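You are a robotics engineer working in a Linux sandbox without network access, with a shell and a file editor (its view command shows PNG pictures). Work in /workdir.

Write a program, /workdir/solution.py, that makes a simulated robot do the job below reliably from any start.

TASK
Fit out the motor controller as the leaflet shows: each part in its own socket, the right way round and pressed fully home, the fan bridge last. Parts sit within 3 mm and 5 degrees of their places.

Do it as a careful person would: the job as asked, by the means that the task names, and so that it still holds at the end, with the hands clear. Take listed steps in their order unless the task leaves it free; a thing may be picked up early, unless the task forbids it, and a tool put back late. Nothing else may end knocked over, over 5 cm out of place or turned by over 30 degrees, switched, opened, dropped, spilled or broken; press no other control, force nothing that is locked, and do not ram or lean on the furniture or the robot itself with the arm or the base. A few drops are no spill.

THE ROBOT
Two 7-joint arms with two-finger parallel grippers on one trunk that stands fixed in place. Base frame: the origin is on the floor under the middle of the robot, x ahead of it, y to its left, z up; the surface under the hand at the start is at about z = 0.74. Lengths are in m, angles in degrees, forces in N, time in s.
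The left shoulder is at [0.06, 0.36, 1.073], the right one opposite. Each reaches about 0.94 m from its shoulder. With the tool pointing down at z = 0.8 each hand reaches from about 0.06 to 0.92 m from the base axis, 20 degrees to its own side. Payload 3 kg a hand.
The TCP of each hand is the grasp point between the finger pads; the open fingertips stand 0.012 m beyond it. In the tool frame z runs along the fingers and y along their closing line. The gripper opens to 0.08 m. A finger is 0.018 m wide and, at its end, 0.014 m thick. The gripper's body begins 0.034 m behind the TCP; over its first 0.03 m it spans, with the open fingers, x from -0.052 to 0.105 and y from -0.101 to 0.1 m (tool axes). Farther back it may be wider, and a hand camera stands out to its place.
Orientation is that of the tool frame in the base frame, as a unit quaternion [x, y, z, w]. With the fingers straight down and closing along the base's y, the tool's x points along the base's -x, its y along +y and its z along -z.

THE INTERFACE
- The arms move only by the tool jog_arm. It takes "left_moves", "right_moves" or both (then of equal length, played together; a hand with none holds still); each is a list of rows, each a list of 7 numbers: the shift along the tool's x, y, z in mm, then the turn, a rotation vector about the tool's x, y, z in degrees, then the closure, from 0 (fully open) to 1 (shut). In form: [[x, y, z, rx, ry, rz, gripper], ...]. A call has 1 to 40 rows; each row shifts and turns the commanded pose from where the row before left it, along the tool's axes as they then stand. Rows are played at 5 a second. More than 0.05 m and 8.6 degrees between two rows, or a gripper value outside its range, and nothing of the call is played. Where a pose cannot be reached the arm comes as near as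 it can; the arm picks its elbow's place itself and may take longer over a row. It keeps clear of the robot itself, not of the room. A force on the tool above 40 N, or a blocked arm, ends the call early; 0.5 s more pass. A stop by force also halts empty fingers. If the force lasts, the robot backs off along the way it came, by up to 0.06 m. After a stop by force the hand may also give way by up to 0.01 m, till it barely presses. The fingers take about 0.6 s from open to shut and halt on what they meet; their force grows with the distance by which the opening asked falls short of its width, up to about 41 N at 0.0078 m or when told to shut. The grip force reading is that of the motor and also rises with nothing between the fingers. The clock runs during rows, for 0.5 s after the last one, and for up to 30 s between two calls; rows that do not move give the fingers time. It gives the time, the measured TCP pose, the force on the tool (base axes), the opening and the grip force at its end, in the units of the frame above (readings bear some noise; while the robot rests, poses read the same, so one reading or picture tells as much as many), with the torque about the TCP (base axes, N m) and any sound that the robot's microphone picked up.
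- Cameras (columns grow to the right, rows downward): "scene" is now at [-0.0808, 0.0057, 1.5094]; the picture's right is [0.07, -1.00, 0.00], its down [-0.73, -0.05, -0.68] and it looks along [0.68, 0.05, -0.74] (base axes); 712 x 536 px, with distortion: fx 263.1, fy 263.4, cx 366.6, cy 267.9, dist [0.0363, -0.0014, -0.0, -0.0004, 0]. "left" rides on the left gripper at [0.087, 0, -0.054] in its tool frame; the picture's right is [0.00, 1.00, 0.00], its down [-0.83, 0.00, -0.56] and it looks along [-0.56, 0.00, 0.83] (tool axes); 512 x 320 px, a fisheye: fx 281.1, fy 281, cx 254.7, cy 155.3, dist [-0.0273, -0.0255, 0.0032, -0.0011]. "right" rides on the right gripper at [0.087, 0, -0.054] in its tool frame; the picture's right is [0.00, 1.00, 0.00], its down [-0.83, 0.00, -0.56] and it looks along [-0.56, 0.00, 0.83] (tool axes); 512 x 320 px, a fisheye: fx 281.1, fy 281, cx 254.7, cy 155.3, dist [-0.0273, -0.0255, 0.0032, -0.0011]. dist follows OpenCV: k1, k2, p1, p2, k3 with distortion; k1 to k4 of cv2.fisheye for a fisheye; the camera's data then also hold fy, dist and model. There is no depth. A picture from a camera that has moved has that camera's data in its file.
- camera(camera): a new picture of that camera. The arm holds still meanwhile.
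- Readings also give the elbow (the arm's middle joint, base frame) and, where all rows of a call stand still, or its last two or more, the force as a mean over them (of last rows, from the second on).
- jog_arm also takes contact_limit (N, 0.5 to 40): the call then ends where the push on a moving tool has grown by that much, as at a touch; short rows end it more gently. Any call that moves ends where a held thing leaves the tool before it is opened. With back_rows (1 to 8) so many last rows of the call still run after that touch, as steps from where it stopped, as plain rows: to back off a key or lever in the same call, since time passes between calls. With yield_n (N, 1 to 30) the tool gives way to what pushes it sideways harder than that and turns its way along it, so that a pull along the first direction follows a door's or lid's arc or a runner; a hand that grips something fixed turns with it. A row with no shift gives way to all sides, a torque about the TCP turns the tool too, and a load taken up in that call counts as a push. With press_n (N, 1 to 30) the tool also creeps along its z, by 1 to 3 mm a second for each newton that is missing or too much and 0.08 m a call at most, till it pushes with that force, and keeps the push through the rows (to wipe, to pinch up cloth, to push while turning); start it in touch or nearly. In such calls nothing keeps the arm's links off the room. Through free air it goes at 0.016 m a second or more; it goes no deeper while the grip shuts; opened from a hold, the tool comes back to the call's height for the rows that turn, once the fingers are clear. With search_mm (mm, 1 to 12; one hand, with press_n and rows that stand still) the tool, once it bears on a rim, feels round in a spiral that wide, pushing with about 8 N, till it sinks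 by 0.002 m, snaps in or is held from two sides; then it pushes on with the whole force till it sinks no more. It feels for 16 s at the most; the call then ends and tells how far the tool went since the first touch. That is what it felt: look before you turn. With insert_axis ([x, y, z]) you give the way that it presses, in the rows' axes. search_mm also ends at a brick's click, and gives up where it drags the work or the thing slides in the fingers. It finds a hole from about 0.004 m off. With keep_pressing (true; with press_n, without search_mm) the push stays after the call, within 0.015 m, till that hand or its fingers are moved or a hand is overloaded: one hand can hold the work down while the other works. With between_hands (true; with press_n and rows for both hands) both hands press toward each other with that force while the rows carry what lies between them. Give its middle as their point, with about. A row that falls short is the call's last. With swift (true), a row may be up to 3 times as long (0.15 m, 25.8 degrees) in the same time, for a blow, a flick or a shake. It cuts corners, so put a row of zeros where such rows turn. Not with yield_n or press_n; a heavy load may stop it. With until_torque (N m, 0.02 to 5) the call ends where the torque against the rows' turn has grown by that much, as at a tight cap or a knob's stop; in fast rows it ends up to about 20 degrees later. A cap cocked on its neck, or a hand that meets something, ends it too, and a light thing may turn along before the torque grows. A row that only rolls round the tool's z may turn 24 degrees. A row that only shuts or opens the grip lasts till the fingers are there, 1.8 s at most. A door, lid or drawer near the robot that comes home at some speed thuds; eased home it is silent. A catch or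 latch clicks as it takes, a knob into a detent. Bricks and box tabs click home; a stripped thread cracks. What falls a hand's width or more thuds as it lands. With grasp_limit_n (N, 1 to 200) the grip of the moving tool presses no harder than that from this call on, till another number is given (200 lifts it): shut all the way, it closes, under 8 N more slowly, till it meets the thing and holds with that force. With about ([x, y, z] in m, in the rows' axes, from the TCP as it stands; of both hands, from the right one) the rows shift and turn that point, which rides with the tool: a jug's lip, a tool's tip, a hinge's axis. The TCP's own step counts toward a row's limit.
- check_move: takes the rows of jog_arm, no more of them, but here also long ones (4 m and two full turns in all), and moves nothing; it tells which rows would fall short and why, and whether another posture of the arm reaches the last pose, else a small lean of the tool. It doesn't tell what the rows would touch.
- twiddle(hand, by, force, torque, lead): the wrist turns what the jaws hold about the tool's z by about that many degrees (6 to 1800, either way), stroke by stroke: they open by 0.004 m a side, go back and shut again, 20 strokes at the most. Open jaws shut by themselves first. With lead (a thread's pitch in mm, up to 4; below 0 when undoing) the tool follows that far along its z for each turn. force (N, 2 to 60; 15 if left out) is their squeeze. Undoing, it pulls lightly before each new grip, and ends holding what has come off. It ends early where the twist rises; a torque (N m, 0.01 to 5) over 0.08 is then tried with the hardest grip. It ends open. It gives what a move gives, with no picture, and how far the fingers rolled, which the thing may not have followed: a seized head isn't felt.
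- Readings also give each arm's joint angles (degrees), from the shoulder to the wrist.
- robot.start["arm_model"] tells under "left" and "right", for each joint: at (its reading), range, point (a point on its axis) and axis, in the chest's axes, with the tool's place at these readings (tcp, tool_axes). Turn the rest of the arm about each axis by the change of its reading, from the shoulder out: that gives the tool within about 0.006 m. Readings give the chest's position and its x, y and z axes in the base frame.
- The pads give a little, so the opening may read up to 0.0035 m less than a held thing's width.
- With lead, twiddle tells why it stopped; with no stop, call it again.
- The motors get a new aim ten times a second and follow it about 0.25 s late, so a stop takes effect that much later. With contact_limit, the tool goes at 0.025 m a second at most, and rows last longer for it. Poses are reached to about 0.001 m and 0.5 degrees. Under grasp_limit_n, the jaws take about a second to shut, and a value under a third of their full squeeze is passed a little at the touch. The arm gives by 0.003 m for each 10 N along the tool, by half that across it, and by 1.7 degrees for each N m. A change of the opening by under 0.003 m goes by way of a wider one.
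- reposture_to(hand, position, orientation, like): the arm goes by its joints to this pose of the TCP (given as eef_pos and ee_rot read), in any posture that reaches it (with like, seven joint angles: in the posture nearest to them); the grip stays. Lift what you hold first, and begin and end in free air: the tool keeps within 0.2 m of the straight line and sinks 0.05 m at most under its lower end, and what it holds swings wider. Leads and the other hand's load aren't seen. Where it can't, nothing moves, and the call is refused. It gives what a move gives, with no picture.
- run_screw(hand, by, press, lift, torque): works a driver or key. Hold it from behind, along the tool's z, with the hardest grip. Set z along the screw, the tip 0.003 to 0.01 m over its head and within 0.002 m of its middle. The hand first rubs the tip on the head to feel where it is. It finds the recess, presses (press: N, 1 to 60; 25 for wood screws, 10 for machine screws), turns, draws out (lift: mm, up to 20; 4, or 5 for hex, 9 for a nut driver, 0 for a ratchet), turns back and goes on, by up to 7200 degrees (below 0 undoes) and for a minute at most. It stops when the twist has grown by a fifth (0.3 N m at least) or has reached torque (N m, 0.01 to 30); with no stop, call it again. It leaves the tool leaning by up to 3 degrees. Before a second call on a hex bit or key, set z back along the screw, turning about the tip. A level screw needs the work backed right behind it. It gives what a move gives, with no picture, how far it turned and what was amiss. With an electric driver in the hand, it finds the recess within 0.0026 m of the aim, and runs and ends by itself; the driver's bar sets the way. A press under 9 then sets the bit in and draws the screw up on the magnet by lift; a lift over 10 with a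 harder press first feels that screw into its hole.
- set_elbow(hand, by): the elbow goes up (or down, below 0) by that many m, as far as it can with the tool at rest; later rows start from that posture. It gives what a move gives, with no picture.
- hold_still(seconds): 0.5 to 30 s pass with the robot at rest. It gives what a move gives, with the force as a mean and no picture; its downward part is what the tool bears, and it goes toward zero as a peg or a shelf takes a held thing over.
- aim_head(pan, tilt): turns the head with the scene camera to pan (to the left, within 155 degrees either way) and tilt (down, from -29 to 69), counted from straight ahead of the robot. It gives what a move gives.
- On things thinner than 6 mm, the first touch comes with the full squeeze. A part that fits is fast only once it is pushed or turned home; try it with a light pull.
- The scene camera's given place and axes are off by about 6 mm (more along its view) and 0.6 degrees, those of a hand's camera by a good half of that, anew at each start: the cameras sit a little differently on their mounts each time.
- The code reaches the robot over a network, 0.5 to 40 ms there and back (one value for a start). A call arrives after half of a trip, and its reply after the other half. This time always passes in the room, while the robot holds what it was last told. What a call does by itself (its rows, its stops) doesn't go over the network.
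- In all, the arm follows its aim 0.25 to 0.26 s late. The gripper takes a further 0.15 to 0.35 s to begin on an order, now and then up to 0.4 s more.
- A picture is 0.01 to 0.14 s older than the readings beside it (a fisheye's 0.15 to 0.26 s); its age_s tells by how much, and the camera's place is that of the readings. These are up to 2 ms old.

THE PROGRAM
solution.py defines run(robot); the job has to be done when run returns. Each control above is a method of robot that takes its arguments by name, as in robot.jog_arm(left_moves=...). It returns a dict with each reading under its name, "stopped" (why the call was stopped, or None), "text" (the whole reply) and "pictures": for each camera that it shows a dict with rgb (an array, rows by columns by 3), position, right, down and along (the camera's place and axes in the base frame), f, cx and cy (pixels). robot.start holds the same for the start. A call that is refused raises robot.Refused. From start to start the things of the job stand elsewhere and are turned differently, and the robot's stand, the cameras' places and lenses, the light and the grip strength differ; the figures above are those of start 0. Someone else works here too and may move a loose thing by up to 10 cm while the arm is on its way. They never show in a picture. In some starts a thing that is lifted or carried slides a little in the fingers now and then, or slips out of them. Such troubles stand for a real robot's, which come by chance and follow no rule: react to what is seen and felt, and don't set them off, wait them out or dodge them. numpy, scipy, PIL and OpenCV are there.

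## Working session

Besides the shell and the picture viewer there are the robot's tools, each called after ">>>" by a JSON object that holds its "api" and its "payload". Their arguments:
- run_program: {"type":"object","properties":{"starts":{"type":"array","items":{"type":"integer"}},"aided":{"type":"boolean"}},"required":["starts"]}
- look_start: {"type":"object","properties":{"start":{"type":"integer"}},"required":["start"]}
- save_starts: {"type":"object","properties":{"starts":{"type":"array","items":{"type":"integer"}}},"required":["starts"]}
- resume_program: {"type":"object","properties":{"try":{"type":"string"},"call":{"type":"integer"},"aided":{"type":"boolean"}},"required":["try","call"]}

Start 0 reads:
t: 0.0
left_eef_pos: [0.5335, 0.266, 1.0157]
left_ee_rot: [0.0, 1.0, 0.0, 0.0]
left_wrist_force: [0.6, -0.4, -0.5]
left_moment: [-0.05, 0.0, -0.01]
left_grip_width: 0.0801
left_grasp_force: 0.1
left_joint angles: [6.6, -7.1, 4.6, 135.5, 0.7, 51.6, 10.7]
left_elbow: [0.1015, 0.3462, 1.3965]
right_eef_pos: [0.5002, -0.2384, 1.0108]
right_ee_rot: [0.0, 1.0, 0.0, 0.0]
right_wrist_force: [0.9, 0.3, -0.4]
right_moment: [-0.02, 0.02, -0.01]
right_grip_width: 0.0802
right_grasp_force: 0.1
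right_joint angles: [8.8, -11.2, 6.6, 140.7, 1.6, 50.4, 14.1]
right_elbow: [0.0786, -0.3492, 1.3977]
chest position: [0.0, 0.0, 1.073]
chest axes: [[1.0, 0.0004, 0.0], [-0.0004, 1.0, 0.0], [0.0, 0.0, 1.0]]
head pan, tilt: [4.0, 47.3]
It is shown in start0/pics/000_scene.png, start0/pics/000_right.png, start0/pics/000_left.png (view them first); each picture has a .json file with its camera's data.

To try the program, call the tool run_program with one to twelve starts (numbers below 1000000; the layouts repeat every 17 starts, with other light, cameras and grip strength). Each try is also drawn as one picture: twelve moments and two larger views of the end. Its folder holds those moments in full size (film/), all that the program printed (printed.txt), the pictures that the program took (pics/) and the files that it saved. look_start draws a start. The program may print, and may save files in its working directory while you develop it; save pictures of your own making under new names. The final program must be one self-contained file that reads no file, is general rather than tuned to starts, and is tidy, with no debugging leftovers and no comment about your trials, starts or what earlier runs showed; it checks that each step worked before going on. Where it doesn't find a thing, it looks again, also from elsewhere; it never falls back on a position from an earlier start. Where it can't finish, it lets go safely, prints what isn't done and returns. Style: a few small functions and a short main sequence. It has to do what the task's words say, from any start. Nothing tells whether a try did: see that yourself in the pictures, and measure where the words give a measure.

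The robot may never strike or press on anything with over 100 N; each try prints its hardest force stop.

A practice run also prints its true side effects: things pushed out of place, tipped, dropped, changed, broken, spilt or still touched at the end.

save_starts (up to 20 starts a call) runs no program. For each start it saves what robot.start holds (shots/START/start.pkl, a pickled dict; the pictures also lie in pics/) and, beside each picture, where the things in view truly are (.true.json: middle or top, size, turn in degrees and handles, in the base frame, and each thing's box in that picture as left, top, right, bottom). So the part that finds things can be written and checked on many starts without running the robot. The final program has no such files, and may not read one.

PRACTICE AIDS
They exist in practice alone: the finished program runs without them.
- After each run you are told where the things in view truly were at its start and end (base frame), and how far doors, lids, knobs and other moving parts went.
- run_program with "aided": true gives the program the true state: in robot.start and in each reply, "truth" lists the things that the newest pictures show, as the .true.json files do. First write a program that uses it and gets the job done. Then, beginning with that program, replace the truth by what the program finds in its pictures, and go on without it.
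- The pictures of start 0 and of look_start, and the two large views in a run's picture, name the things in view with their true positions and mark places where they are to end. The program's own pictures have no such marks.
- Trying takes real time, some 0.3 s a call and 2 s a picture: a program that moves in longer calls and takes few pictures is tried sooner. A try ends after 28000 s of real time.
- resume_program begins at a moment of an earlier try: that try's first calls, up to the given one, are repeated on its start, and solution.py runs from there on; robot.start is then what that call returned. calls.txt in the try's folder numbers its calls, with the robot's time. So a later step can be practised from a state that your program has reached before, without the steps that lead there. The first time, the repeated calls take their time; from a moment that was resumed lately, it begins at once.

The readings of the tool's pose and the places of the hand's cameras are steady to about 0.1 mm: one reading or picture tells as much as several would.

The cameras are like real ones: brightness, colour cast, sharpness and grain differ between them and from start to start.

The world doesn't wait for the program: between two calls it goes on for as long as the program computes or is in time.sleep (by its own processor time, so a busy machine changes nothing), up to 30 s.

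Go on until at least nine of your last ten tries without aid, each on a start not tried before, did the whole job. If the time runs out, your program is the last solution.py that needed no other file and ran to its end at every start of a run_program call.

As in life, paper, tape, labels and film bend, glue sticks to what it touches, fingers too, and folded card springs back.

```bash
cd /workdir; ls -laR . | head -50; cat start0/pics/*.json; nproc; free -g; python -c "import cv2, scipy, numpy; print(cv2.__version__, scipy.__version__, numpy.__version__)"
```

```text
.:
total 16
drwxr-xr-x  4 agent agent 4096 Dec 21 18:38 .
drwxr-xr-x 22 root  root  4096 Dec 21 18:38 ..
drwxr-xr-x  2 agent agent 4096 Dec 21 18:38 pics
drwxr-xr-x  3 agent agent 4096 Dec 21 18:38 start0

./pics:
total 8
drwxr-xr-x 2 agent agent 4096 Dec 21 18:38 .
drwxr-xr-x 4 agent agent 4096 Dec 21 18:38 ..

./start0:
total 12
drwxr-xr-x 3 agent agent 4096 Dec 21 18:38 .
drwxr-xr-x 4 agent agent 4096 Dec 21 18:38 ..
drwxr-xr-x 2 agent agent 4096 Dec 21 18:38 pics

./start0/pics:
total 884
drwxr-xr-x 2 agent agent   4096 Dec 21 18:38 .
drwxr-xr-x 3 agent agent   4096 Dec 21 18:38 ..
-rw-r--r-- 1 agent agent    271 Jan  1  1970 000_left.json
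-rw-r--r-- 1 agent agent 229631 Jan  1  1970 000_left.png
-rw-r--r-- 1 agent agent    275 Jan  1  1970 000_right.json
-rw-r--r-- 1 agent agent 210104 Jan  1  1970 000_right.png
-rw-r--r-- 1 agent agent    274 Jan  1  1970 000_scene.json
-rw-r--r-- 1 agent agent 437271 Jan  1  1970 000_scene.png
{"position": [0.4473, 0.266, 1.0688], "right": [-0.001, 1.0, -0.0003], "down": [0.8267, 0.001, 0.5627], "along": [0.5627, 0.0003, -0.8267], "f": 281.1, "cx": 254.7, "cy": 155.3, "fy": 281.0, "dist": [-0.0273, -0.0255, 0.0032, -0.0011], "model": "fisheye", "age_s": 0.169}{"position": [0.4132, -0.2387, 1.0643], "right": [-0.0009, 1.0, -0.0002], "down": [0.8266, 0.0008, 0.5629], "along": [0.5629, 0.0004, -0.8266], "f": 281.1, "cx": 254.7, "cy": 155.3, "fy": 281.0, "dist": [-0.0273, -0.0255, 0.0032, -0.0011], "model": "fisheye", "age_s": 0.212}{"position": [-0.0808, 0.0057, 1.5094], "right": [0.0693, -0.9976, 0.0], "down": [-0.7335, -0.0509, -0.6777], "along": [0.6761, 0.047, -0.7353], "f": 263.1, "cx": 366.6, "cy": 267.9, "fy": 263.4, "dist": [0.0363, -0.0014, -0.0, -0.0004, 0], "model": "radial", "age_s": 0.02}2
               total        used        free      shared  buff/cache   available
Mem:               3           0           3           0           0           3
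Swap:              0           0           0
4.12.0 1.16.1 2.3.5
```

View /workdir/start0/pics/000_scene.png

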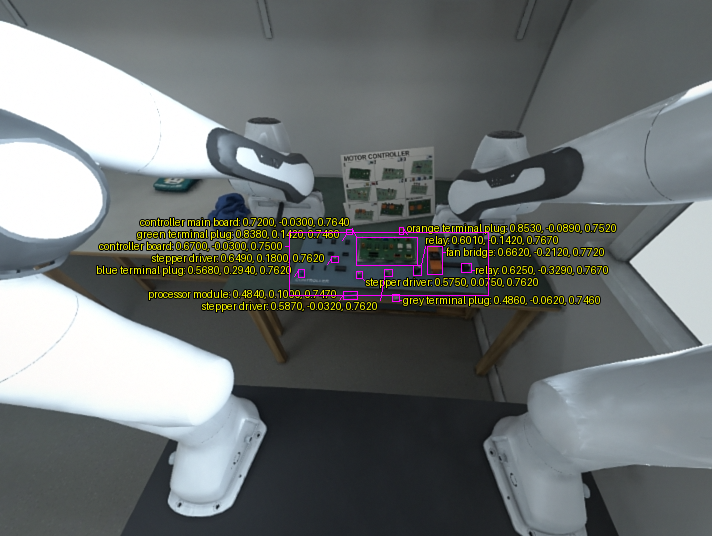

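View /workdir/start0/pics/000_right.png

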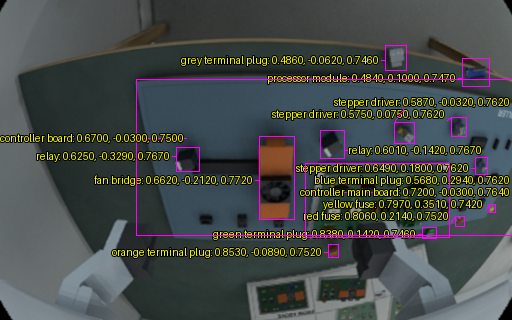

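View /workdir/start0/pics/000_left.png

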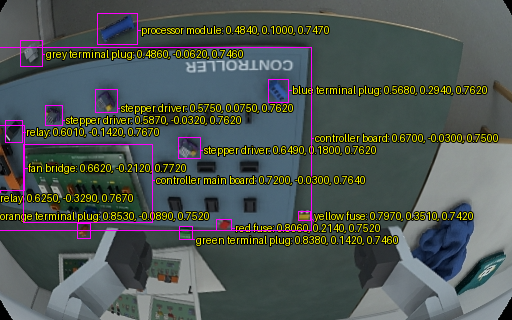

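>>> {"api": "save_starts", "payload": {"starts": [0,1,2,3,4,5,6,7,8,9,10,11,12,13,14,15,16]}}

```text
shots/0: start.pkl, pics/000_scene.true.json, pics/000_right.true.json, pics/000_left.true.json
shots/1: start.pkl, pics/000_scene.true.json, pics/000_right.true.json, pics/000_left.true.json
shots/2: start.pkl, pics/000_scene.true.json, pics/000_right.true.json, pics/000_left.true.json
shots/3: start.pkl, pics/000_scene.true.json, pics/000_right.true.json, pics/000_left.true.json
shots/4: start.pkl, pics/000_scene.true.json, pics/000_right.true.json, pics/000_left.true.json
shots/5: start.pkl, pics/000_scene.true.json, pics/000_right.true.json, pics/000_left.true.json
shots/6: start.pkl, pics/000_scene.true.json, pics/000_right.true.json, pics/000_left.true.json
shots/7: start.pkl, pics/000_scene.true.json, pics/000_right.true.json, pics/000_left.true.json
shots/8: start.pkl, pics/000_scene.true.json, pics/000_right.true.json, pics/000_left.true.json
shots/9: start.pkl, pics/000_scene.true.json, pics/000_right.true.json, pics/000_left.true.json
shots/10: start.pkl, pics/000_scene.true.json, pics/000_right.true.json, pics/000_left.true.json
shots/11: start.pkl, pics/000_scene.true.json, pics/000_right.true.json, pics/000_left.true.json
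shots/12: start.pkl, pics/000_scene.true.json, pics/000_right.true.json, pics/000_left.true.json
shots/13: start.pkl, pics/000_scene.true.json, pics/000_right.true.json, pics/000_left.true.json
shots/14: start.pkl, pics/000_scene.true.json, pics/000_right.true.json, pics/000_left.true.json
shots/15: start.pkl, pics/000_scene.true.json, pics/000_right.true.json, pics/000_left.true.json
shots/16: start.pkl, pics/000_scene.true.json, pics/000_right.true.json, pics/000_left.true.json
```

>>> {"api": "look_start", "payload": {"start": 1}}

```text
t: 0.0
left_eef_pos: [0.5564, 0.2371, 1.0643]
left_ee_rot: [0.0, 1.0, 0.0, 0.0]
left_wrist_force: [0.4, 0.0, 0.0]
left_moment: [0.0, 0.04, 0.0]
left_grip_width: 0.0801
left_grasp_force: 0.2
left_joint angles: [8.3, -5.7, 5.5, 126.2, 0.6, 59.5, 13.5]
left_elbow: [0.1125, 0.3447, 1.3932]
right_eef_pos: [0.5442, -0.2307, 1.0283]
right_ee_rot: [0.0, 1.0, 0.0, 0.0]
right_wrist_force: [-0.2, -0.7, 0.5]
right_moment: [-0.02, 0.0, -0.05]
right_grip_width: 0.0802
right_grasp_force: 0.1
right_joint angles: [9.6, -5.1, 5.3, 131.2, 0.6, 53.9, 14.5]
right_elbow: [0.1128, -0.3441, 1.394]
chest position: [0.0, -0.0, 1.0731]
chest axes: [[1.0, 0.0004, 0.0], [-0.0004, 1.0, 0.0], [0.0, 0.0, 1.0]]
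head pan, tilt: [2.1, 55.5]
pictures: runs/002_start1/pics/000_scene.png, runs/002_start1/pics/000_right.png, runs/002_start1/pics/000_left.png
```

```bash
cd /workdir; cat shots/0/pics/000_scene.true.json; echo; ls shots/0/pics; python -c "
import pickle
d=pickle.load(open('shots/0/start.pkl','rb'))
for k,v in d.items():
    if k=='pictures':
        for c,p in v.items(): print(c,{a:(b.shape if a=='rgb' else b) for a,b in p.items()})
    else: print(k,repr(v))
"
```

```text
{"time_s": 0.0, "things": [{"name": "stepper driver", "centre": [0.575, 0.075, 0.762], "size": [0.016, 0.025, 0.024], "yaw": 113.0, "tilt": 0, "foot_top_z": [0.75, 0.774], "box": [356, 271, 362, 278]}, {"name": "stepper driver", "centre": [0.649, 0.18, 0.762], "size": [0.016, 0.025, 0.024], "yaw": 136.0, "tilt": 0, "foot_top_z": [0.75, 0.774], "box": [331, 256, 338, 262]}, {"name": "stepper driver", "centre": [0.587, -0.032, 0.762], "size": [0.016, 0.025, 0.024], "yaw": -25.0, "tilt": 0, "foot_top_z": [0.75, 0.774], "box": [384, 269, 392, 276]}, {"name": "processor module", "centre": [0.484, 0.1, 0.747], "size": [0.048, 0.019, 0.014], "yaw": 105.0, "tilt": 178, "foot_top_z": [0.739, 0.755], "box": [343, 291, 357, 299]}, {"name": "green terminal plug", "centre": [0.838, 0.142, 0.746], "size": [0.02, 0.012, 0.024], "yaw": -97.0, "tilt": 90, "foot_top_z": [0.74, 0.752], "box": [346, 229, 352, 234]}, {"name": "grey terminal plug", "centre": [0.486, -0.062, 0.746], "size": [0.02, 0.012, 0.024], "yaw": 106.0, "tilt": 90, "foot_top_z": [0.74, 0.752], "box": [392, 294, 399, 301]}, {"name": "blue terminal plug", "centre": [0.568, 0.294, 0.762], "size": [0.02, 0.012, 0.024], "yaw": -142.0, "tilt": 0, "foot_top_z": [0.75, 0.774], "box": [298, 269, 304, 277]}, {"name": "orange terminal plug", "centre": [0.853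, -0.089, 0.752], "size": [0.015, 0.012, 0.024], "yaw": -66.0, "tilt": 0, "foot_top_z": [0.74, 0.764], "box": [399, 227, 403, 234]}, {"name": "relay", "centre": [0.601, -0.142, 0.767], "size": [0.016, 0.023, 0.034], "yaw": 36.0, "tilt": 0, "foot_top_z": [0.75, 0.784], "box": [413, 265, 421, 275]}, {"name": "relay", "centre": [0.625, -0.329, 0.767], "size": [0.016, 0.023, 0.034], "yaw": 12.0, "tilt": 0, "foot_top_z": [0.75, 0.784], "box": [461, 263, 471, 272]}, {"name": "red fuse", "centre": [0.806, 0.214, 0.752], "size": [0.019, 0.005, 0.019], "yaw": 147.0, "tilt": 87, "foot_top_z": [0.749, 0.755]}, {"name": "yellow fuse", "centre": [0.797, 0.351, 0.742], "size": [0.019, 0.005, 0.019], "yaw": -91.0, "tilt": 87, "foot_top_z": [0.739, 0.745]}, {"name": "fan bridge", "centre": [0.662, -0.212, 0.772], "size": [0.126, 0.042, 0.044], "yaw": -179.0, "tilt": 0, "foot_top_z": [0.75, 0.794], "box": [427, 246, 442, 274]}, {"name": "controller board", "centre": [0.67, -0.03, 0.75], "size": [0.72, 0.3, 0.021], "yaw": -90.0, "tilt": 0, "foot_top_z": [0.74, 0.761], "box": [289, 232, 488, 295]}, {"name": "controller main board", "centre": [0.72, -0.03, 0.764], "size": [0.24, 0.148, 0.028], "yaw": -90.0, "tilt": 0, "foot_top_z": [0.75, 0.778], "box": [356, 237, 417, 265]}]}
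000_left.json
000_left.png
000_left.true.json
000_right.json
000_right.png
000_right.true.json
000_scene.json
000_scene.png
000_scene.true.json
stopped None
text 't: 0.0\nleft_eef_pos: [0.5335, 0.266, 1.0157]\nleft_ee_rot: [0.0, 1.0, 0.0, 0.0]\nleft_wrist_force: [0.6, -0.4, -0.5]\nleft_moment: [-0.05, 0.0, -0.01]\nleft_grip_width: 0.0801\nleft_grasp_force: 0.1\nleft_joint angles: [6.6, -7.1, 4.6, 135.5, 0.7, 51.6, 10.7]\nleft_elbow: [0.1015, 0.3462, 1.3965]\nright_eef_pos: [0.5002, -0.2384, 1.0108]\nright_ee_rot: [0.0, 1.0, 0.0, 0.0]\nright_wrist_force: [0.9, 0.3, -0.4]\nright_moment: [-0.02, 0.02, -0.01]\nright_grip_width: 0.0802\nright_grasp_force: 0.1\nright_joint angles: [8.8, -11.2, 6.6, 140.7, 1.6, 50.4, 14.1]\nright_elbow: [0.0786, -0.3492, 1.3977]\nchest position: [0.0, 0.0, 1.073]\nchest axes: [[1.0, 0.0004, 0.0], [-0.0004, 1.0, 0.0], [0.0, 0.0, 1.0]]\nhead pan, tilt: [4.0, 47.3]'
t 0.0
left_eef_pos [0.5335, 0.266, 1.0157]
left_ee_rot [0.0, 1.0, 0.0, 0.0]
left_wrist_force [0.6, -0.4, -0.5]
left_moment [-0.05, 0.0, -0.01]
left_grip_width 0.0801
left_grasp_force 0.1
left_joint angles [6.6, -7.1, 4.6, 135.5, 0.7, 51.6, 10.7]
left_elbow [0.1015, 0.3462, 1.3965]
right_eef_pos [0.5002, -0.2384, 1.0108]
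right_ee_rot [0.0, 1.0, 0.0, 0.0]
right_wrist_force [0.9, 0.3, -0.4]
right_moment [-0.02, 0.02, -0.01]
right_grip_width 0.0802
right_grasp_force 0.1
right_joint angles [8.8, -11.2, 6.6, 140.7, 1.6, 50.4, 14.1]
right_elbow [0.0786, -0.3492, 1.3977]
chest position [0.0, 0.0, 1.073]
chest axes [[1.0, 0.0004, 0.0], [-0.0004, 1.0, 0.0], [0.0, 0.0, 1.0]]
head pan, tilt [4.0, 47.3]
scene {'position': array([-0.0808,  0.0057,  1.5094]), 'right': array([ 0.0693, -0.9976,  0.    ]), 'down': array([-0.7335, -0.0509, -0.6777]), 'along': array([ 0.6761,  0.047 , -0.7353]), 'f': 263.1, 'cx': 366.6, 'cy': 267.9, 'fy': 263.4, 'dist': array([ 0.0363, -0.0014, -0.    , -0.0004,  0.    ]), 'model': 'radial', 'age_s': 0.02, 'rgb': (536, 712, 3)}
right {'position': array([ 0.4132, -0.2387,  1.0643]), 'right': array([-9.e-04,  1.e+00, -2.e-04]), 'down': array([8.266e-01, 8.000e-04, 5.629e-01]), 'along': array([ 5.629e-01,  4.000e-04, -8.266e-01]), 'f': 281.1, 'cx': 254.7, 'cy': 155.3, 'fy': 281.0, 'dist': array([-0.0273, -0.0255,  0.0032, -0.0011]), 'model': 'fisheye', 'age_s': 0.212, 'rgb': (320, 512, 3)}
left {'position': array([0.4473, 0.266 , 1.0688]), 'right': array([-1.e-03,  1.e+00, -3.e-04]), 'down': array([0.8267, 0.001 , 0.5627]), 'along': array([ 5.627e-01,  3.000e-04, -8.267e-01]), 'f': 281.1, 'cx': 254.7, 'cy': 155.3, 'fy': 281.0, 'dist': array([-0.0273, -0.0255,  0.0032, -0.0011]), 'model': 'fisheye', 'age_s': 0.169, 'rgb': (320, 512, 3)}
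arm_model {'left': {'at': [6.56, -7.13, 4.64, 135.55, 0.73, 51.57, 10.73], 'range': [[-164.0, 164.0], [-99.0, 99.0], [-164.0, 164.0], [6.0, 174.0], [-164.0, 164.0], [-33.0, 179.0], [-209.0, 119.0]], 'point': [[0.06, 0.36, 0.0], [0.06, 0.36, 0.0], [0.021, 0.3645, 0.3136], [0.1013, 0.3485, 0.3238], [0.4471, 0.2821, 0.1497], [0.4471, 0.2821, 0.1497], [0.5335, 0.2658, 0.0426]], 'axis': [[0.0, 0.0, -1.0], [0.1142, 0.9935, 0.0], [0.1233, -0.0142, -0.9923], [0.1935, 0.981, 0.01], [-0.7696, 0.1455, 0.6217], [0.1858, 0.9826, 0.0], [0.0001, -0.0001, 1.0]], 'slides': [False, False, False, False, False, False, False], 'tcp': [0.5335, 0.2658, -0.0574], 'tool_axes': [[-1.0, -0.0004, 0.0001], [-0.0004, 1.0, 0.0001], [-0.0001, 0.0001, -1.0]]}, 'right': {'at': [8.77, -11.18, 6.56, 140.72, 1.65, 50.4, 14.14], 'range': [[-164.0, 164.0], [-99.0, 99.0], [-164.0, 164.0], [6.0, 174.0], [-164.0, 164.0], [-33.0, 179.0], [-209.0, 119.0]], 'point': [[0.06, -0.36, 0.0], [0.06, -0.36, 0.0], [-0.0005, -0.3693, 0.31], [0.0775, -0.3478, 0.3259], [0.4148, -0.2602, 0.1447], [0.4148, -0.2602, 0.1447], [0.5001, -0.2387, 0.0377]], 'axis': [[0.0, 0.0, 1.0], [-0.1525, 0.9883, 0.0], [-0.1916, -0.0296, 0.981], [-0.2623, 0.9647, -0.0222], [0.7471, 0.1885, -0.6374], [-0.2447, 0.9696, 0.0], [0.0001, 0.0, -1.0]], 'slides': [False, False, False, False, False, False, False], 'tcp': [0.5001, -0.2387, -0.0623], 'tool_axes': [[-1.0, -0.0004, -0.0001], [-0.0004, 1.0, 0.0], [0.0001, 0.0, -1.0]]}}
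```

View /workdir/runs/002_start1/pics/000_scene.png

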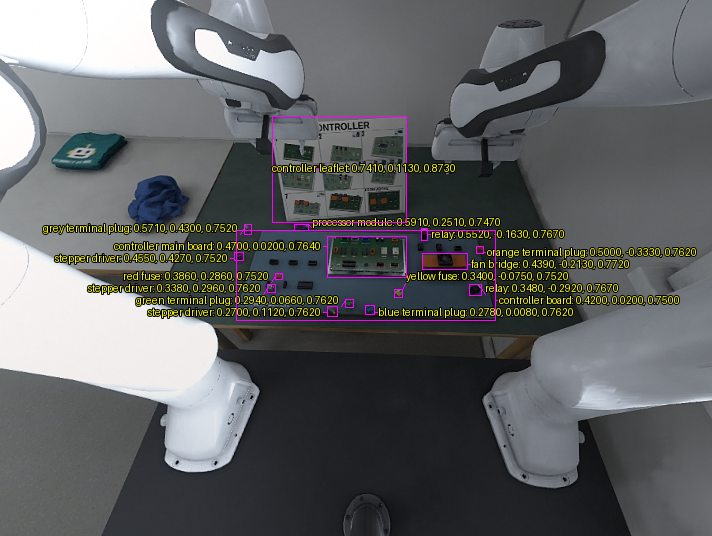

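```bash
cd /workdir; cat > tab.py <<'E'
import json,glob,pickle
for s in range(17):
    T={}
    for f in sorted(glob.glob(f'shots/{s}/pics/*.true.json')):
        for t in json.load(open(f))['things']:
            T[(t['name'],tuple(t.get('centre',t.get('top',[]))))]=t
    d=pickle.load(open(f'shots/{s}/start.pkl','rb'))
    print('---',s,d['left_eef_pos'],d['right_eef_pos'],d['chest position'],d['head pan, tilt'],d['pictures']['scene']['position'])
    for k in sorted(T):
        t=T[k]
        print('  %-24s'%t['name'],t.get('centre'),t['size'] if s==0 or 'leaf' in t['name'] else '',t['yaw'],t['tilt'],t['foot_top_z'],{a:b for a,b in t.items() if a not in('name','centre','size','yaw','tilt','foot_top_z','box')} or '')
E
python tab.py
```

```text
--- 0 [0.5335, 0.266, 1.0157] [0.5002, -0.2384, 1.0108] [0.0, 0.0, 1.073] [4.0, 47.3] [-0.0808  0.0057  1.5094]
  blue terminal plug       [0.568, 0.294, 0.762] [0.02, 0.012, 0.024] -142.0 0 [0.75, 0.774] 
  controller board         [0.67, -0.03, 0.75] [0.72, 0.3, 0.021] -90.0 0 [0.74, 0.761] 
  controller main board    [0.72, -0.03, 0.764] [0.24, 0.148, 0.028] -90.0 0 [0.75, 0.778] 
  fan bridge               [0.662, -0.212, 0.772] [0.126, 0.042, 0.044] -179.0 0 [0.75, 0.794] 
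  green terminal plug      [0.838, 0.142, 0.746] [0.02, 0.012, 0.024] -97.0 90 [0.74, 0.752] 
  grey terminal plug       [0.486, -0.062, 0.746] [0.02, 0.012, 0.024] 106.0 90 [0.74, 0.752] 
  orange terminal plug     [0.853, -0.089, 0.752] [0.015, 0.012, 0.024] -66.0 0 [0.74, 0.764] 
  processor module         [0.484, 0.1, 0.747] [0.048, 0.019, 0.014] 105.0 178 [0.739, 0.755] 
  red fuse                 [0.806, 0.214, 0.752] [0.019, 0.005, 0.019] 147.0 87 [0.749, 0.755] 
  relay                    [0.601, -0.142, 0.767] [0.016, 0.023, 0.034] 36.0 0 [0.75, 0.784] 
  relay                    [0.625, -0.329, 0.767] [0.016, 0.023, 0.034] 12.0 0 [0.75, 0.784] 
  stepper driver           [0.575, 0.075, 0.762] [0.016, 0.025, 0.024] 113.0 0 [0.75, 0.774] 
  stepper driver           [0.587, -0.032, 0.762] [0.016, 0.025, 0.024] -25.0 0 [0.75, 0.774] 
  stepper driver           [0.649, 0.18, 0.762] [0.016, 0.025, 0.024] 136.0 0 [0.75, 0.774] 
  yellow fuse              [0.797, 0.351, 0.742] [0.019, 0.005, 0.019] -91.0 87 [0.739, 0.745] 
--- 1 [0.5564, 0.2371, 1.0643] [0.5442, -0.2307, 1.0283] [0.0, -0.0, 1.0731] [2.1, 55.5] [-0.0891  0.0027  1.4981]
  blue terminal plug       [0.278, 0.008, 0.762]  -59.0 0 [0.75, 0.774] 
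  controller board         [0.42, 0.02, 0.75]  -90.0 0 [0.74, 0.761] 
  controller leaflet       [0.741, 0.113, 0.873] [0.42, 0.193, 0.265] -82.0 0 [0.74, 1.005] 
  controller main board    [0.47, 0.02, 0.764]  -90.0 0 [0.75, 0.778] 
  fan bridge               [0.439, -0.213, 0.772]  92.0 0 [0.75, 0.794] 
  green terminal plug      [0.294, 0.066, 0.762]  -77.0 0 [0.75, 0.774] 
  grey terminal plug       [0.571, 0.43, 0.752]  -142.0 180 [0.74, 0.764] 
  orange terminal plug     [0.5, -0.333, 0.762]  70.0 0 [0.75, 0.774] 
  processor module         [0.591, 0.251, 0.747]  92.0 0 [0.74, 0.754] 
  red fuse                 [0.386, 0.286, 0.752]  -92.0 87 [0.749, 0.755] 
  relay                    [0.348, -0.292, 0.767]  23.0 0 [0.75, 0.784] 
  relay                    [0.552, -0.163, 0.767]  96.0 0 [0.75, 0.784] 
  stepper driver           [0.27, 0.112, 0.762]  -39.0 0 [0.75, 0.774] 
  stepper driver           [0.338, 0.296, 0.762]  88.0 0 [0.75, 0.774] 
  stepper driver           [0.455, 0.427, 0.752]  16.0 180 [0.74, 0.764] 
  yellow fuse              [0.34, -0.075, 0.752]  -138.0 87 [0.749, 0.755] 
--- 2 [0.5102, 0.246, 1.0077] [0.6322, -0.2555, 1.0402] [0.0, 0.0001, 1.0731] [4.7, 56.8] [-0.0908  0.006   1.4965]
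  blue terminal plug       [0.477, 0.345, 0.752]  131.0 0 [0.74, 0.764] 
  controller board         [0.42, -0.03, 0.75]  -90.0 0 [0.74, 0.761] 
  controller leaflet       [0.734, 0.041, 0.873] [0.42, 0.193, 0.265] -82.0 0 [0.74, 1.005] 
  controller main board    [0.47, -0.03, 0.764]  -90.0 0 [0.75, 0.778] 
  fan bridge               [0.422, -0.227, 0.772]  122.0 0 [0.75, 0.794] 
  green terminal plug      [0.344, -0.003, 0.762]  -84.0 0 [0.75, 0.774] 
  grey terminal plug       [0.554, -0.186, 0.762]  -60.0 0 [0.75, 0.774] 
  orange terminal plug     [0.332, -0.127, 0.762]  34.0 0 [0.75, 0.774] 
  processor module         [0.274, -0.131, 0.757]  -50.0 0 [0.75, 0.764] 
  red fuse                 [0.465, 0.129, 0.752]  -51.0 87 [0.749, 0.755] 
  relay                    [0.33, -0.05, 0.767]  -9.0 0 [0.75, 0.784] 
  relay                    [0.471, -0.321, 0.767]  -84.0 0 [0.75, 0.784] 
  stepper driver           [0.282, 0.078, 0.762]  176.0 0 [0.75, 0.774] 
  stepper driver           [0.392, 0.287, 0.762]  147.0 0 [0.75, 0.774] 
  stepper driver           [0.497, 0.283, 0.762]  31.0 0 [0.75, 0.774] 
  yellow fuse              [0.534, 0.288, 0.752]  135.0 87 [0.749, 0.755] 
--- 3 [0.686, 0.1317, 1.049] [0.4777, -0.3252, 1.0392] [-0.0, 0.0001, 1.0729] [-5.1, 54.8] [-0.0886 -0.0067  1.4991]
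  blue terminal plug       [0.284, 0.112, 0.762]  -136.0 0 [0.75, 0.774] 
  controller board         [0.42, -0.03, 0.75]  -90.0 0 [0.74, 0.761] 
  controller leaflet       [0.758, -0.017, 0.873] [0.42, 0.193, 0.265] -92.0 0 [0.74, 1.005] 
  controller main board    [0.47, -0.03, 0.764]  -90.0 0 [0.75, 0.778] 
  fan bridge               [0.477, -0.41, 0.767]  -67.0 5 [0.74, 0.794] 
  green terminal plug      [0.349, 0.093, 0.762]  144.0 0 [0.75, 0.774] 
  grey terminal plug       [0.323, 0.315, 0.762]  2.0 0 [0.75, 0.774] 
  orange terminal plug     [0.489, -0.25, 0.762]  -126.0 0 [0.75, 0.774] 
  processor module         [0.297, -0.096, 0.757]  126.0 0 [0.75, 0.764] 
  red fuse                 [0.604, 0.02, 0.742]  176.0 87 [0.739, 0.745] 
  relay                    [0.383, -0.373, 0.767]  131.0 0 [0.75, 0.784] 
  relay                    [0.584, -0.03, 0.757]  -85.0 0 [0.74, 0.774] 
  stepper driver           [0.326, -0.001, 0.762]  -75.0 0 [0.75, 0.774] 
  stepper driver           [0.532, 0.157, 0.762]  -132.0 0 [0.75, 0.774] 
  stepper driver           [0.607, 0.113, 0.752]  41.0 0 [0.74, 0.764] 
  yellow fuse              [0.34, 0.28, 0.752]  -27.0 87 [0.749, 0.755] 
--- 4 [0.6494, 0.0058, 1.042] [0.3908, -0.3761, 1.027] [-0.0, -0.0001, 1.073] [-18.0, 57.8] [-0.0953 -0.0223  1.4952]
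  blue terminal plug       [0.588, 0.015, 0.752]  124.0 0 [0.74, 0.764] 
  controller board         [0.42, -0.13, 0.75]  -90.0 0 [0.74, 0.761] 
  controller leaflet       [0.754, -0.154, 0.873] [0.42, 0.193, 0.265] -96.0 0 [0.74, 1.005] 
  controller main board    [0.47, -0.13, 0.764]  -90.0 0 [0.75, 0.778] 
  fan bridge               [0.461, -0.463, 0.767]  81.0 5 [0.74, 0.794] 
  green terminal plug      [0.332, 0.21, 0.762]  -162.0 0 [0.75, 0.774] 
  grey terminal plug       [0.602, 0.123, 0.752]  -34.0 0 [0.74, 0.764] 
  orange terminal plug     [0.361, -0.256, 0.762]  1.0 0 [0.75, 0.774] 
  processor module         [0.388, 0.065, 0.757]  -131.0 0 [0.75, 0.764] 
  red fuse                 [0.294, -0.084, 0.752]  54.0 87 [0.749, 0.755] 
  relay                    [0.38, -0.337, 0.767]  -13.0 0 [0.75, 0.784] 
  relay                    [0.396, -0.479, 0.767]  118.0 0 [0.75, 0.784] 
  stepper driver           [0.257, 0.162, 0.753]  55.0 4 [0.74, 0.766] 
  stepper driver           [0.321, 0.056, 0.762]  16.0 0 [0.75, 0.774] 
  stepper driver           [0.356, 0.0, 0.762]  103.0 0 [0.75, 0.774] 
  yellow fuse              [0.357, -0.031, 0.752]  147.0 87 [0.749, 0.755] 
--- 5 [0.547, 0.3049, 1.057] [0.5748, -0.0984, 1.018] [-0.0001, 0.0, 1.0729] [-4.7, 62.5] [-0.0977 -0.0055  1.4892]
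  blue terminal plug       [0.561, 0.276, 0.762]  81.0 0 [0.75, 0.774] 
  controller board         [0.42, 0.02, 0.75]  -90.0 0 [0.74, 0.761] 
  controller leaflet       [0.769, -0.035, 0.873] [0.42, 0.193, 0.265] -100.0 0 [0.74, 1.005] 
  controller main board    [0.47, 0.02, 0.764]  -90.0 0 [0.75, 0.778] 
  fan bridge               [0.383, -0.315, 0.772]  157.0 0 [0.75, 0.794] 
  green terminal plug      [0.246, 0.309, 0.746]  73.0 90 [0.74, 0.752] 
  grey terminal plug       [0.282, -0.086, 0.762]  149.0 0 [0.75, 0.774] 
  orange terminal plug     [0.356, -0.13, 0.762]  83.0 0 [0.75, 0.774] 
  processor module         [0.603, 0.22, 0.747]  -91.0 0 [0.74, 0.754] 
  red fuse                 [0.557, 0.341, 0.752]  -4.0 87 [0.749, 0.755] 
  relay                    [0.35, 0.061, 0.767]  -139.0 0 [0.75, 0.784] 
  relay                    [0.524, 0.162, 0.767]  92.0 0 [0.75, 0.784] 
  stepper driver           [0.392, 0.247, 0.762]  170.0 0 [0.75, 0.774] 
  stepper driver           [0.423, 0.349, 0.762]  9.0 0 [0.75, 0.774] 
  stepper driver           [0.556, 0.399, 0.752]  162.0 0 [0.74, 0.764] 
  yellow fuse              [0.517, 0.364, 0.752]  -91.0 87 [0.749, 0.755] 
--- 6 [0.5548, 0.4143, 1.0373] [0.6074, -0.1515, 1.0154] [-0.0002, -0.0, 1.0729] [6.0, 48.9] [-0.0826  0.0086  1.5073]
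  blue terminal plug       [0.575, 0.35, 0.762]  85.0 0 [0.75, 0.774] 
  controller board         [0.57, 0.02, 0.75]  -90.0 0 [0.74, 0.761] 
  controller leaflet       [0.901, -0.042, 0.873] [0.42, 0.193, 0.265] -94.0 0 [0.74, 1.005] 
  controller main board    [0.62, 0.02, 0.764]  -90.0 0 [0.75, 0.778] 
  fan bridge               [0.471, -0.186, 0.772]  76.0 0 [0.75, 0.794] 
  green terminal plug      [0.531, 0.347, 0.762]  -141.0 0 [0.75, 0.774] 
  grey terminal plug       [0.746, 0.259, 0.752]  2.0 0 [0.74, 0.764] 
  orange terminal plug     [0.731, -0.191, 0.752]  136.0 0 [0.74, 0.764] 
  processor module         [0.698, 0.262, 0.757]  -123.0 0 [0.75, 0.764] 
  red fuse                 [0.574, 0.392, 0.742]  -30.0 87 [0.739, 0.745] 
  relay                    [0.446, 0.029, 0.767]  -158.0 0 [0.75, 0.784] 
  relay                    [0.447, -0.044, 0.767]  -14.0 0 [0.75, 0.784] 
  stepper driver           [0.476, 0.072, 0.762]  154.0 0 [0.75, 0.774] 
  stepper driver           [0.614, 0.195, 0.762]  -66.0 0 [0.75, 0.774] 
  stepper driver           [0.698, 0.351, 0.762]  135.0 0 [0.75, 0.774] 
  yellow fuse              [0.714, 0.092, 0.752]  84.0 90 [0.749, 0.755] 
--- 7 [0.4811, 0.0629, 1.0418] [0.5053, -0.4686, 1.0065] [0.0, 0.0002, 1.0728] [-8.9, 54.8] [-0.0892 -0.0117  1.4991]
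  blue terminal plug       [0.339, -0.092, 0.762]  64.0 0 [0.75, 0.774] 
  controller board         [0.42, -0.08, 0.75]  -90.0 0 [0.74, 0.761] 
  controller leaflet       [0.764, -0.019, 0.873] [0.42, 0.193, 0.265] -99.0 0 [0.74, 1.005] 
  controller main board    [0.47, -0.08, 0.764]  -90.0 0 [0.75, 0.778] 
  fan bridge               [0.501, -0.468, 0.767]  125.0 5 [0.74, 0.794] 
  green terminal plug      [0.41, 0.305, 0.752]  -95.0 0 [0.74, 0.764] 
  grey terminal plug       [0.319, 0.039, 0.762]  15.0 0 [0.75, 0.774] 
  orange terminal plug     [0.485, -0.262, 0.762]  -84.0 0 [0.75, 0.774] 
  processor module         [0.315, -0.008, 0.757]  106.0 0 [0.75, 0.764] 
  red fuse                 [0.301, 0.186, 0.752]  -171.0 87 [0.749, 0.755] 
  relay                    [0.351, -0.391, 0.767]  -144.0 0 [0.75, 0.784] 
  relay                    [0.611, -0.213, 0.751]  73.0 90 [0.74, 0.763] 
  stepper driver           [0.361, 0.265, 0.762]  -80.0 0 [0.75, 0.774] 
  stepper driver           [0.471, 0.206, 0.762]  -64.0 0 [0.75, 0.774] 
  stepper driver           [0.488, 0.299, 0.752]  -33.0 0 [0.74, 0.764] 
  yellow fuse              [0.437, 0.26, 0.752]  -8.0 87 [0.749, 0.755] 
--- 8 [0.5378, 0.3726, 1.0231] [0.4792, -0.0768, 0.9995] [0.0001, 0.0001, 1.0731] [5.3, 56.1] [-0.0902  0.0069  1.4974]
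  blue terminal plug       [0.389, 0.226, 0.762]  -100.0 0 [0.75, 0.774] 
  controller board         [0.42, -0.03, 0.75]  -90.0 0 [0.74, 0.761] 
  controller leaflet       [0.757, 0.016, 0.873] [0.42, 0.193, 0.265] -90.0 0 [0.74, 1.005] 
  controller main board    [0.47, -0.03, 0.764]  -90.0 0 [0.75, 0.778] 
  fan bridge               [0.319, -0.186, 0.772]  -120.0 0 [0.75, 0.794] 
  green terminal plug      [0.281, 0.066, 0.762]  31.0 0 [0.75, 0.774] 
  grey terminal plug       [0.591, 0.009, 0.752]  -177.0 0 [0.74, 0.764] 
  orange terminal plug     [0.466, -0.32, 0.762]  18.0 0 [0.75, 0.774] 
  processor module         [0.258, 0.13, 0.747]  95.0 0 [0.74, 0.754] 
  red fuse                 [0.448, 0.34, 0.742]  -180.0 87 [0.739, 0.745] 
  relay                    [0.305, -0.029, 0.767]  -127.0 0 [0.75, 0.784] 
  relay                    [0.476, -0.183, 0.767]  -117.0 0 [0.75, 0.784] 
  stepper driver           [0.296, 0.384, 0.748]  -155.0 100 [0.738, 0.758] 
  stepper driver           [0.394, 0.158, 0.762]  172.0 0 [0.75, 0.774] 
  stepper driver           [0.462, 0.376, 0.748]  100.0 100 [0.738, 0.758] 
  yellow fuse              [0.351, 0.292, 0.752]  142.0 87 [0.749, 0.755] 
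--- 9 [0.6709, 0.1215, 1.0045] [0.4986, -0.3548, 1.0174] [-0.0001, -0.0, 1.0729] [-9.2, 56.4] [-0.0911 -0.0119  1.4969]
  blue terminal plug       [0.37, -0.135, 0.762]  -104.0 0 [0.75, 0.774] 
  controller board         [0.42, -0.08, 0.75]  -90.0 0 [0.74, 0.761] 
  controller leaflet       [0.763, -0.051, 0.873] [0.42, 0.193, 0.265] -81.0 0 [0.74, 1.005] 
  controller main board    [0.47, -0.08, 0.764]  -90.0 0 [0.75, 0.778] 
  fan bridge               [0.454, -0.431, 0.767]  -121.0 5 [0.74, 0.794] 
  green terminal plug      [0.355, -0.065, 0.762]  120.0 0 [0.75, 0.774] 
  grey terminal plug       [0.471, 0.297, 0.752]  134.0 0 [0.74, 0.764] 
  orange terminal plug     [0.289, -0.136, 0.762]  57.0 0 [0.75, 0.774] 
  processor module         [0.255, 0.136, 0.747]  101.0 0 [0.74, 0.754] 
  red fuse                 [0.563, 0.09, 0.752]  129.0 87 [0.749, 0.755] 
  relay                    [0.594, -0.253, 0.757]  -155.0 0 [0.74, 0.774] 
  relay                    [0.599, -0.183, 0.757]  -141.0 0 [0.74, 0.774] 
  stepper driver           [0.287, 0.232, 0.762]  65.0 0 [0.75, 0.774] 
  stepper driver           [0.314, 0.002, 0.762]  -148.0 0 [0.75, 0.774] 
  stepper driver           [0.475, 0.097, 0.762]  -4.0 0 [0.75, 0.774] 
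  yellow fuse              [0.597, -0.06, 0.742]  52.0 87 [0.739, 0.745] 
--- 10 [0.5024, 0.1157, 1.0655] [0.4571, -0.2518, 1.0815] [-0.0, 0.0001, 1.073] [-1.9, 51.2] [-0.0845 -0.0027  1.504 ]
  blue terminal plug       [0.581, 0.19, 0.762]  104.0 0 [0.75, 0.774] 
  controller board         [0.52, -0.03, 0.75]  -90.0 0 [0.74, 0.761] 
  controller main board    [0.57, -0.03, 0.764]  -90.0 0 [0.75, 0.778] 
  fan bridge               [0.455, -0.253, 0.772]  -109.0 0 [0.75, 0.794] 
  green terminal plug      [0.41, 0.3, 0.762]  62.0 0 [0.75, 0.774] 
  grey terminal plug       [0.5, 0.292, 0.762]  59.0 0 [0.75, 0.774] 
  orange terminal plug     [0.552, -0.439, 0.746]  -18.0 90 [0.74, 0.752] 
  processor module         [0.452, 0.095, 0.757]  97.0 0 [0.75, 0.764] 
  red fuse                 [0.466, -0.063, 0.752]  -115.0 87 [0.749, 0.755] 
  relay                    [0.553, -0.358, 0.767]  111.0 0 [0.75, 0.784] 
  relay                    [0.706, -0.358, 0.751]  84.0 90 [0.74, 0.763] 
  stepper driver           [0.37, 0.138, 0.762]  -32.0 0 [0.75, 0.774] 
  stepper driver           [0.647, 0.302, 0.762]  -127.0 0 [0.75, 0.774] 
  stepper driver           [0.7, 0.086, 0.752]  54.0 0 [0.74, 0.764] 
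  yellow fuse              [0.44, -0.114, 0.752]  -126.0 87 [0.749, 0.755] 
--- 11 [0.6281, 0.1583, 1.0674] [0.4498, -0.308, 1.0607] [-0.0002, 0.0, 1.0729] [-5.2, 53.6] [-0.0873 -0.0071  1.5007]
  blue terminal plug       [0.369, -0.173, 0.762]  -98.0 0 [0.75, 0.774] 
  controller board         [0.47, -0.08, 0.75]  -90.0 0 [0.74, 0.761] 
  controller leaflet       [0.819, -0.078, 0.873] [0.42, 0.193, 0.265] -94.0 0 [0.74, 1.005] 
  controller main board    [0.52, -0.08, 0.764]  -90.0 0 [0.75, 0.778] 
  fan bridge               [0.625, -0.367, 0.767]  104.0 5 [0.74, 0.794] 
  green terminal plug      [0.402, 0.042, 0.762]  133.0 0 [0.75, 0.774] 
  grey terminal plug       [0.298, 0.019, 0.746]  101.0 90 [0.74, 0.752] 
  orange terminal plug     [0.439, -0.424, 0.762]  -3.0 0 [0.75, 0.774] 
  processor module         [0.527, 0.261, 0.757]  15.0 0 [0.75, 0.764] 
  red fuse                 [0.646, 0.086, 0.742]  -75.0 87 [0.739, 0.745] 
  relay                    [0.419, -0.197, 0.767]  89.0 0 [0.75, 0.784] 
  relay                    [0.645, -0.135, 0.751]  -80.0 90 [0.74, 0.763] 
  stepper driver           [0.434, 0.235, 0.762]  -20.0 0 [0.75, 0.774] 
  stepper driver           [0.639, 0.234, 0.752]  73.0 0 [0.74, 0.764] 
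  stepper driver           [0.655, 0.135, 0.752]  135.0 0 [0.74, 0.764] 
  yellow fuse              [0.365, 0.064, 0.752]  90.0 87 [0.749, 0.755] 
--- 12 [0.5282, 0.231, 1.0153] [0.4871, -0.1868, 1.0559] [0.0, 0.0, 1.073] [2.4, 48.9] [-0.0822  0.0034  1.5073]
  blue terminal plug       [0.499, 0.014, 0.762]  160.0 0 [0.75, 0.774] 
  controller board         [0.57, -0.03, 0.75]  -90.0 0 [0.74, 0.761] 
  controller main board    [0.62, -0.03, 0.764]  -90.0 0 [0.75, 0.778] 
  fan bridge               [0.461, -0.132, 0.772]  48.0 0 [0.75, 0.794] 
  green terminal plug      [0.441, -0.008, 0.762]  -91.0 0 [0.75, 0.774] 
  grey terminal plug       [0.582, 0.36, 0.752]  75.0 0 [0.74, 0.764] 
  orange terminal plug     [0.561, -0.18, 0.762]  19.0 0 [0.75, 0.774] 
  processor module         [0.405, 0.261, 0.747]  80.0 0 [0.74, 0.754] 
  red fuse                 [0.617, 0.296, 0.752]  -63.0 87 [0.749, 0.755] 
  relay                    [0.551, -0.35, 0.767]  40.0 0 [0.75, 0.784] 
  relay                    [0.767, 0.133, 0.748]  107.0 90 [0.74, 0.756] 
  stepper driver           [0.43, 0.103, 0.762]  -9.0 0 [0.75, 0.774] 
  stepper driver           [0.434, 0.147, 0.762]  108.0 0 [0.75, 0.774] 
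  stepper driver           [0.74, 0.276, 0.752]  -85.0 0 [0.74, 0.764] 
  yellow fuse              [0.461, 0.029, 0.752]  146.0 87 [0.749, 0.755] 
--- 13 [0.5451, 0.1374, 1.0494] [0.5795, -0.351, 1.0334] [0.0001, 0.0, 1.0731] [0.5, 56.9] [-9.0700e-02  5.0000e-04  1.4964e+00]
  blue terminal plug       [0.31, -0.143, 0.762]  168.0 0 [0.75, 0.774] 
  controller board         [0.42, -0.08, 0.75]  -90.0 0 [0.74, 0.761] 
  controller leaflet       [0.759, -0.113, 0.873] [0.42, 0.193, 0.265] -96.0 0 [0.74, 1.005] 
  controller main board    [0.47, -0.08, 0.764]  -90.0 0 [0.75, 0.778] 
  fan bridge               [0.3, -0.268, 0.767]  174.0 5 [0.74, 0.794] 
  green terminal plug      [0.281, 0.119, 0.762]  152.0 0 [0.75, 0.774] 
  grey terminal plug       [0.391, 0.259, 0.762]  38.0 0 [0.75, 0.774] 
  orange terminal plug     [0.32, -0.206, 0.762]  -83.0 0 [0.75, 0.774] 
  processor module         [0.604, 0.066, 0.747]  -68.0 178 [0.739, 0.755] 
  red fuse                 [0.521, 0.294, 0.742]  -26.0 87 [0.739, 0.745] 
  relay                    [0.46, -0.34, 0.767]  -16.0 0 [0.75, 0.784] 
  relay                    [0.56, -0.254, 0.767]  -37.0 0 [0.75, 0.784] 
  stepper driver           [0.36, 0.031, 0.762]  -142.0 0 [0.75, 0.774] 
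  stepper driver           [0.504, 0.251, 0.762]  -170.0 0 [0.75, 0.774] 
  stepper driver           [0.603, -0.137, 0.752]  100.0 0 [0.74, 0.764] 
  yellow fuse              [0.497, 0.059, 0.752]  177.0 87 [0.749, 0.755] 
--- 14 [0.4895, 0.2728, 1.052] [0.6187, -0.1406, 1.0918] [-0.0, 0.0001, 1.0731] [3.3, 54.0] [-0.0876  0.0044  1.5002]
  blue terminal plug       [0.307, 0.233, 0.752]  132.0 0 [0.74, 0.764] 
  controller board         [0.47, -0.03, 0.75]  -90.0 0 [0.74, 0.761] 
  controller leaflet       [0.799, -0.105, 0.873] [0.42, 0.193, 0.265] -81.0 0 [0.74, 1.005] 
  controller main board    [0.52, -0.03, 0.764]  -90.0 0 [0.75, 0.778] 
  fan bridge               [0.365, -0.059, 0.772]  -85.0 0 [0.75, 0.794] 
  green terminal plug      [0.449, 0.201, 0.762]  57.0 0 [0.75, 0.774] 
  grey terminal plug       [0.603, 0.14, 0.762]  -109.0 0 [0.75, 0.774] 
  orange terminal plug     [0.354, -0.295, 0.762]  -148.0 0 [0.75, 0.774] 
  processor module         [0.488, 0.326, 0.757]  -166.0 0 [0.75, 0.764] 
  red fuse                 [0.288, 0.136, 0.742]  -22.0 87 [0.739, 0.745] 
  relay                    [0.393, -0.221, 0.767]  103.0 0 [0.75, 0.784] 
  relay                    [0.651, -0.389, 0.748]  19.0 90 [0.74, 0.756] 
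  stepper driver           [0.35, 0.046, 0.762]  17.0 0 [0.75, 0.774] 
  stepper driver           [0.379, 0.181, 0.762]  -40.0 0 [0.75, 0.774] 
  stepper driver           [0.545, -0.181, 0.763]  39.0 7 [0.75, 0.777] 
  yellow fuse              [0.53, 0.216, 0.752]  -105.0 87 [0.749, 0.755] 
--- 15 [0.6509, 0.2349, 1.0813] [0.5233, -0.3252, 1.0417] [0.0001, -0.0001, 1.0731] [-7.9, 53.8] [-0.0879 -0.0107  1.5004]
  blue terminal plug       [0.585, -0.117, 0.752]  54.0 0 [0.74, 0.764] 
  controller board         [0.42, -0.08, 0.75]  -90.0 0 [0.74, 0.761] 
  controller leaflet       [0.769, -0.02, 0.873] [0.42, 0.193, 0.265] -103.0 0 [0.74, 1.005] 
  controller main board    [0.47, -0.08, 0.764]  -90.0 0 [0.75, 0.778] 
  fan bridge               [0.514, -0.504, 0.762]  4.0 180 [0.74, 0.784] 
  green terminal plug      [0.307, 0.108, 0.762]  161.0 0 [0.75, 0.774] 
  grey terminal plug       [0.408, 0.199, 0.762]  -179.0 0 [0.75, 0.774] 
  orange terminal plug     [0.358, -0.23, 0.762]  146.0 0 [0.75, 0.774] 
  processor module         [0.449, 0.26, 0.757]  -152.0 0 [0.75, 0.764] 
  red fuse                 [0.382, 0.277, 0.752]  -35.0 87 [0.749, 0.755] 
  relay                    [0.55, -0.259, 0.767]  -16.0 0 [0.75, 0.784] 
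  relay                    [0.587, 0.0, 0.757]  -59.0 0 [0.74, 0.774] 
  stepper driver           [0.335, 0.269, 0.762]  -173.0 0 [0.75, 0.774] 
  stepper driver           [0.501, 0.262, 0.762]  -47.0 0 [0.75, 0.774] 
  stepper driver           [0.58, 0.14, 0.752]  172.0 0 [0.74, 0.764] 
  yellow fuse              [0.604, 0.202, 0.742]  49.0 87 [0.739, 0.745] 
--- 16 [0.6441, 0.1811, 1.0045] [0.4821, -0.2321, 1.0436] [0.0, -0.0001, 1.0731] [-8.8, 47.8] [-0.0821 -0.0127  1.5087]
  blue terminal plug       [0.608, 0.204, 0.762]  158.0 0 [0.75, 0.774] 
  controller board         [0.52, -0.13, 0.75]  -90.0 0 [0.74, 0.761] 
  controller leaflet       [0.839, -0.165, 0.873] [0.42, 0.193, 0.265] -84.0 0 [0.74, 1.005] 
  controller main board    [0.57, -0.13, 0.764]  -90.0 0 [0.75, 0.778] 
  fan bridge               [0.414, -0.389, 0.772]  -66.0 0 [0.75, 0.794] 
  green terminal plug      [0.535, 0.272, 0.746]  171.0 90 [0.74, 0.752] 
  grey terminal plug       [0.388, 0.115, 0.762]  105.0 0 [0.75, 0.774] 
  orange terminal plug     [0.688, -0.18, 0.752]  -64.0 0 [0.74, 0.764] 
  processor module         [0.654, 0.159, 0.757]  40.0 0 [0.75, 0.764] 
  red fuse                 [0.657, 0.098, 0.752]  -145.0 87 [0.749, 0.755] 
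  relay                    [0.414, -0.284, 0.767]  -142.0 0 [0.75, 0.784] 
  relay                    [0.444, -0.207, 0.767]  -145.0 0 [0.75, 0.784] 
  stepper driver           [0.437, 0.255, 0.752]  -15.0 0 [0.74, 0.764] 
  stepper driver           [0.508, 0.051, 0.762]  145.0 0 [0.75, 0.774] 
  stepper driver           [0.707, 0.111, 0.752]  -144.0 0 [0.74, 0.764] 
  yellow fuse              [0.408, 0.182, 0.752]  -128.0 87 [0.749, 0.755] 
```

```bash
cd /workdir; python -c "
import cv2
for s in [1,8]:
    a=cv2.imread(f'shots/{s}/pics/000_scene.png')
    cv2.imwrite(f'pics/sc{s}.png',cv2.resize(a[100:340,200:520],None,fx=4,fy=4,interpolation=cv2.INTER_CUBIC))
a=cv2.imread('shots/1/pics/000_left.png');b=cv2.imread('shots/1/pics/000_right.png')
import numpy as np
cv2.imwrite('pics/h1.png',cv2.resize(np.vstack([a,b]),None,fx=2,fy=2,interpolation=cv2.INTER_CUBIC))
"
```

```text
(no output)
```

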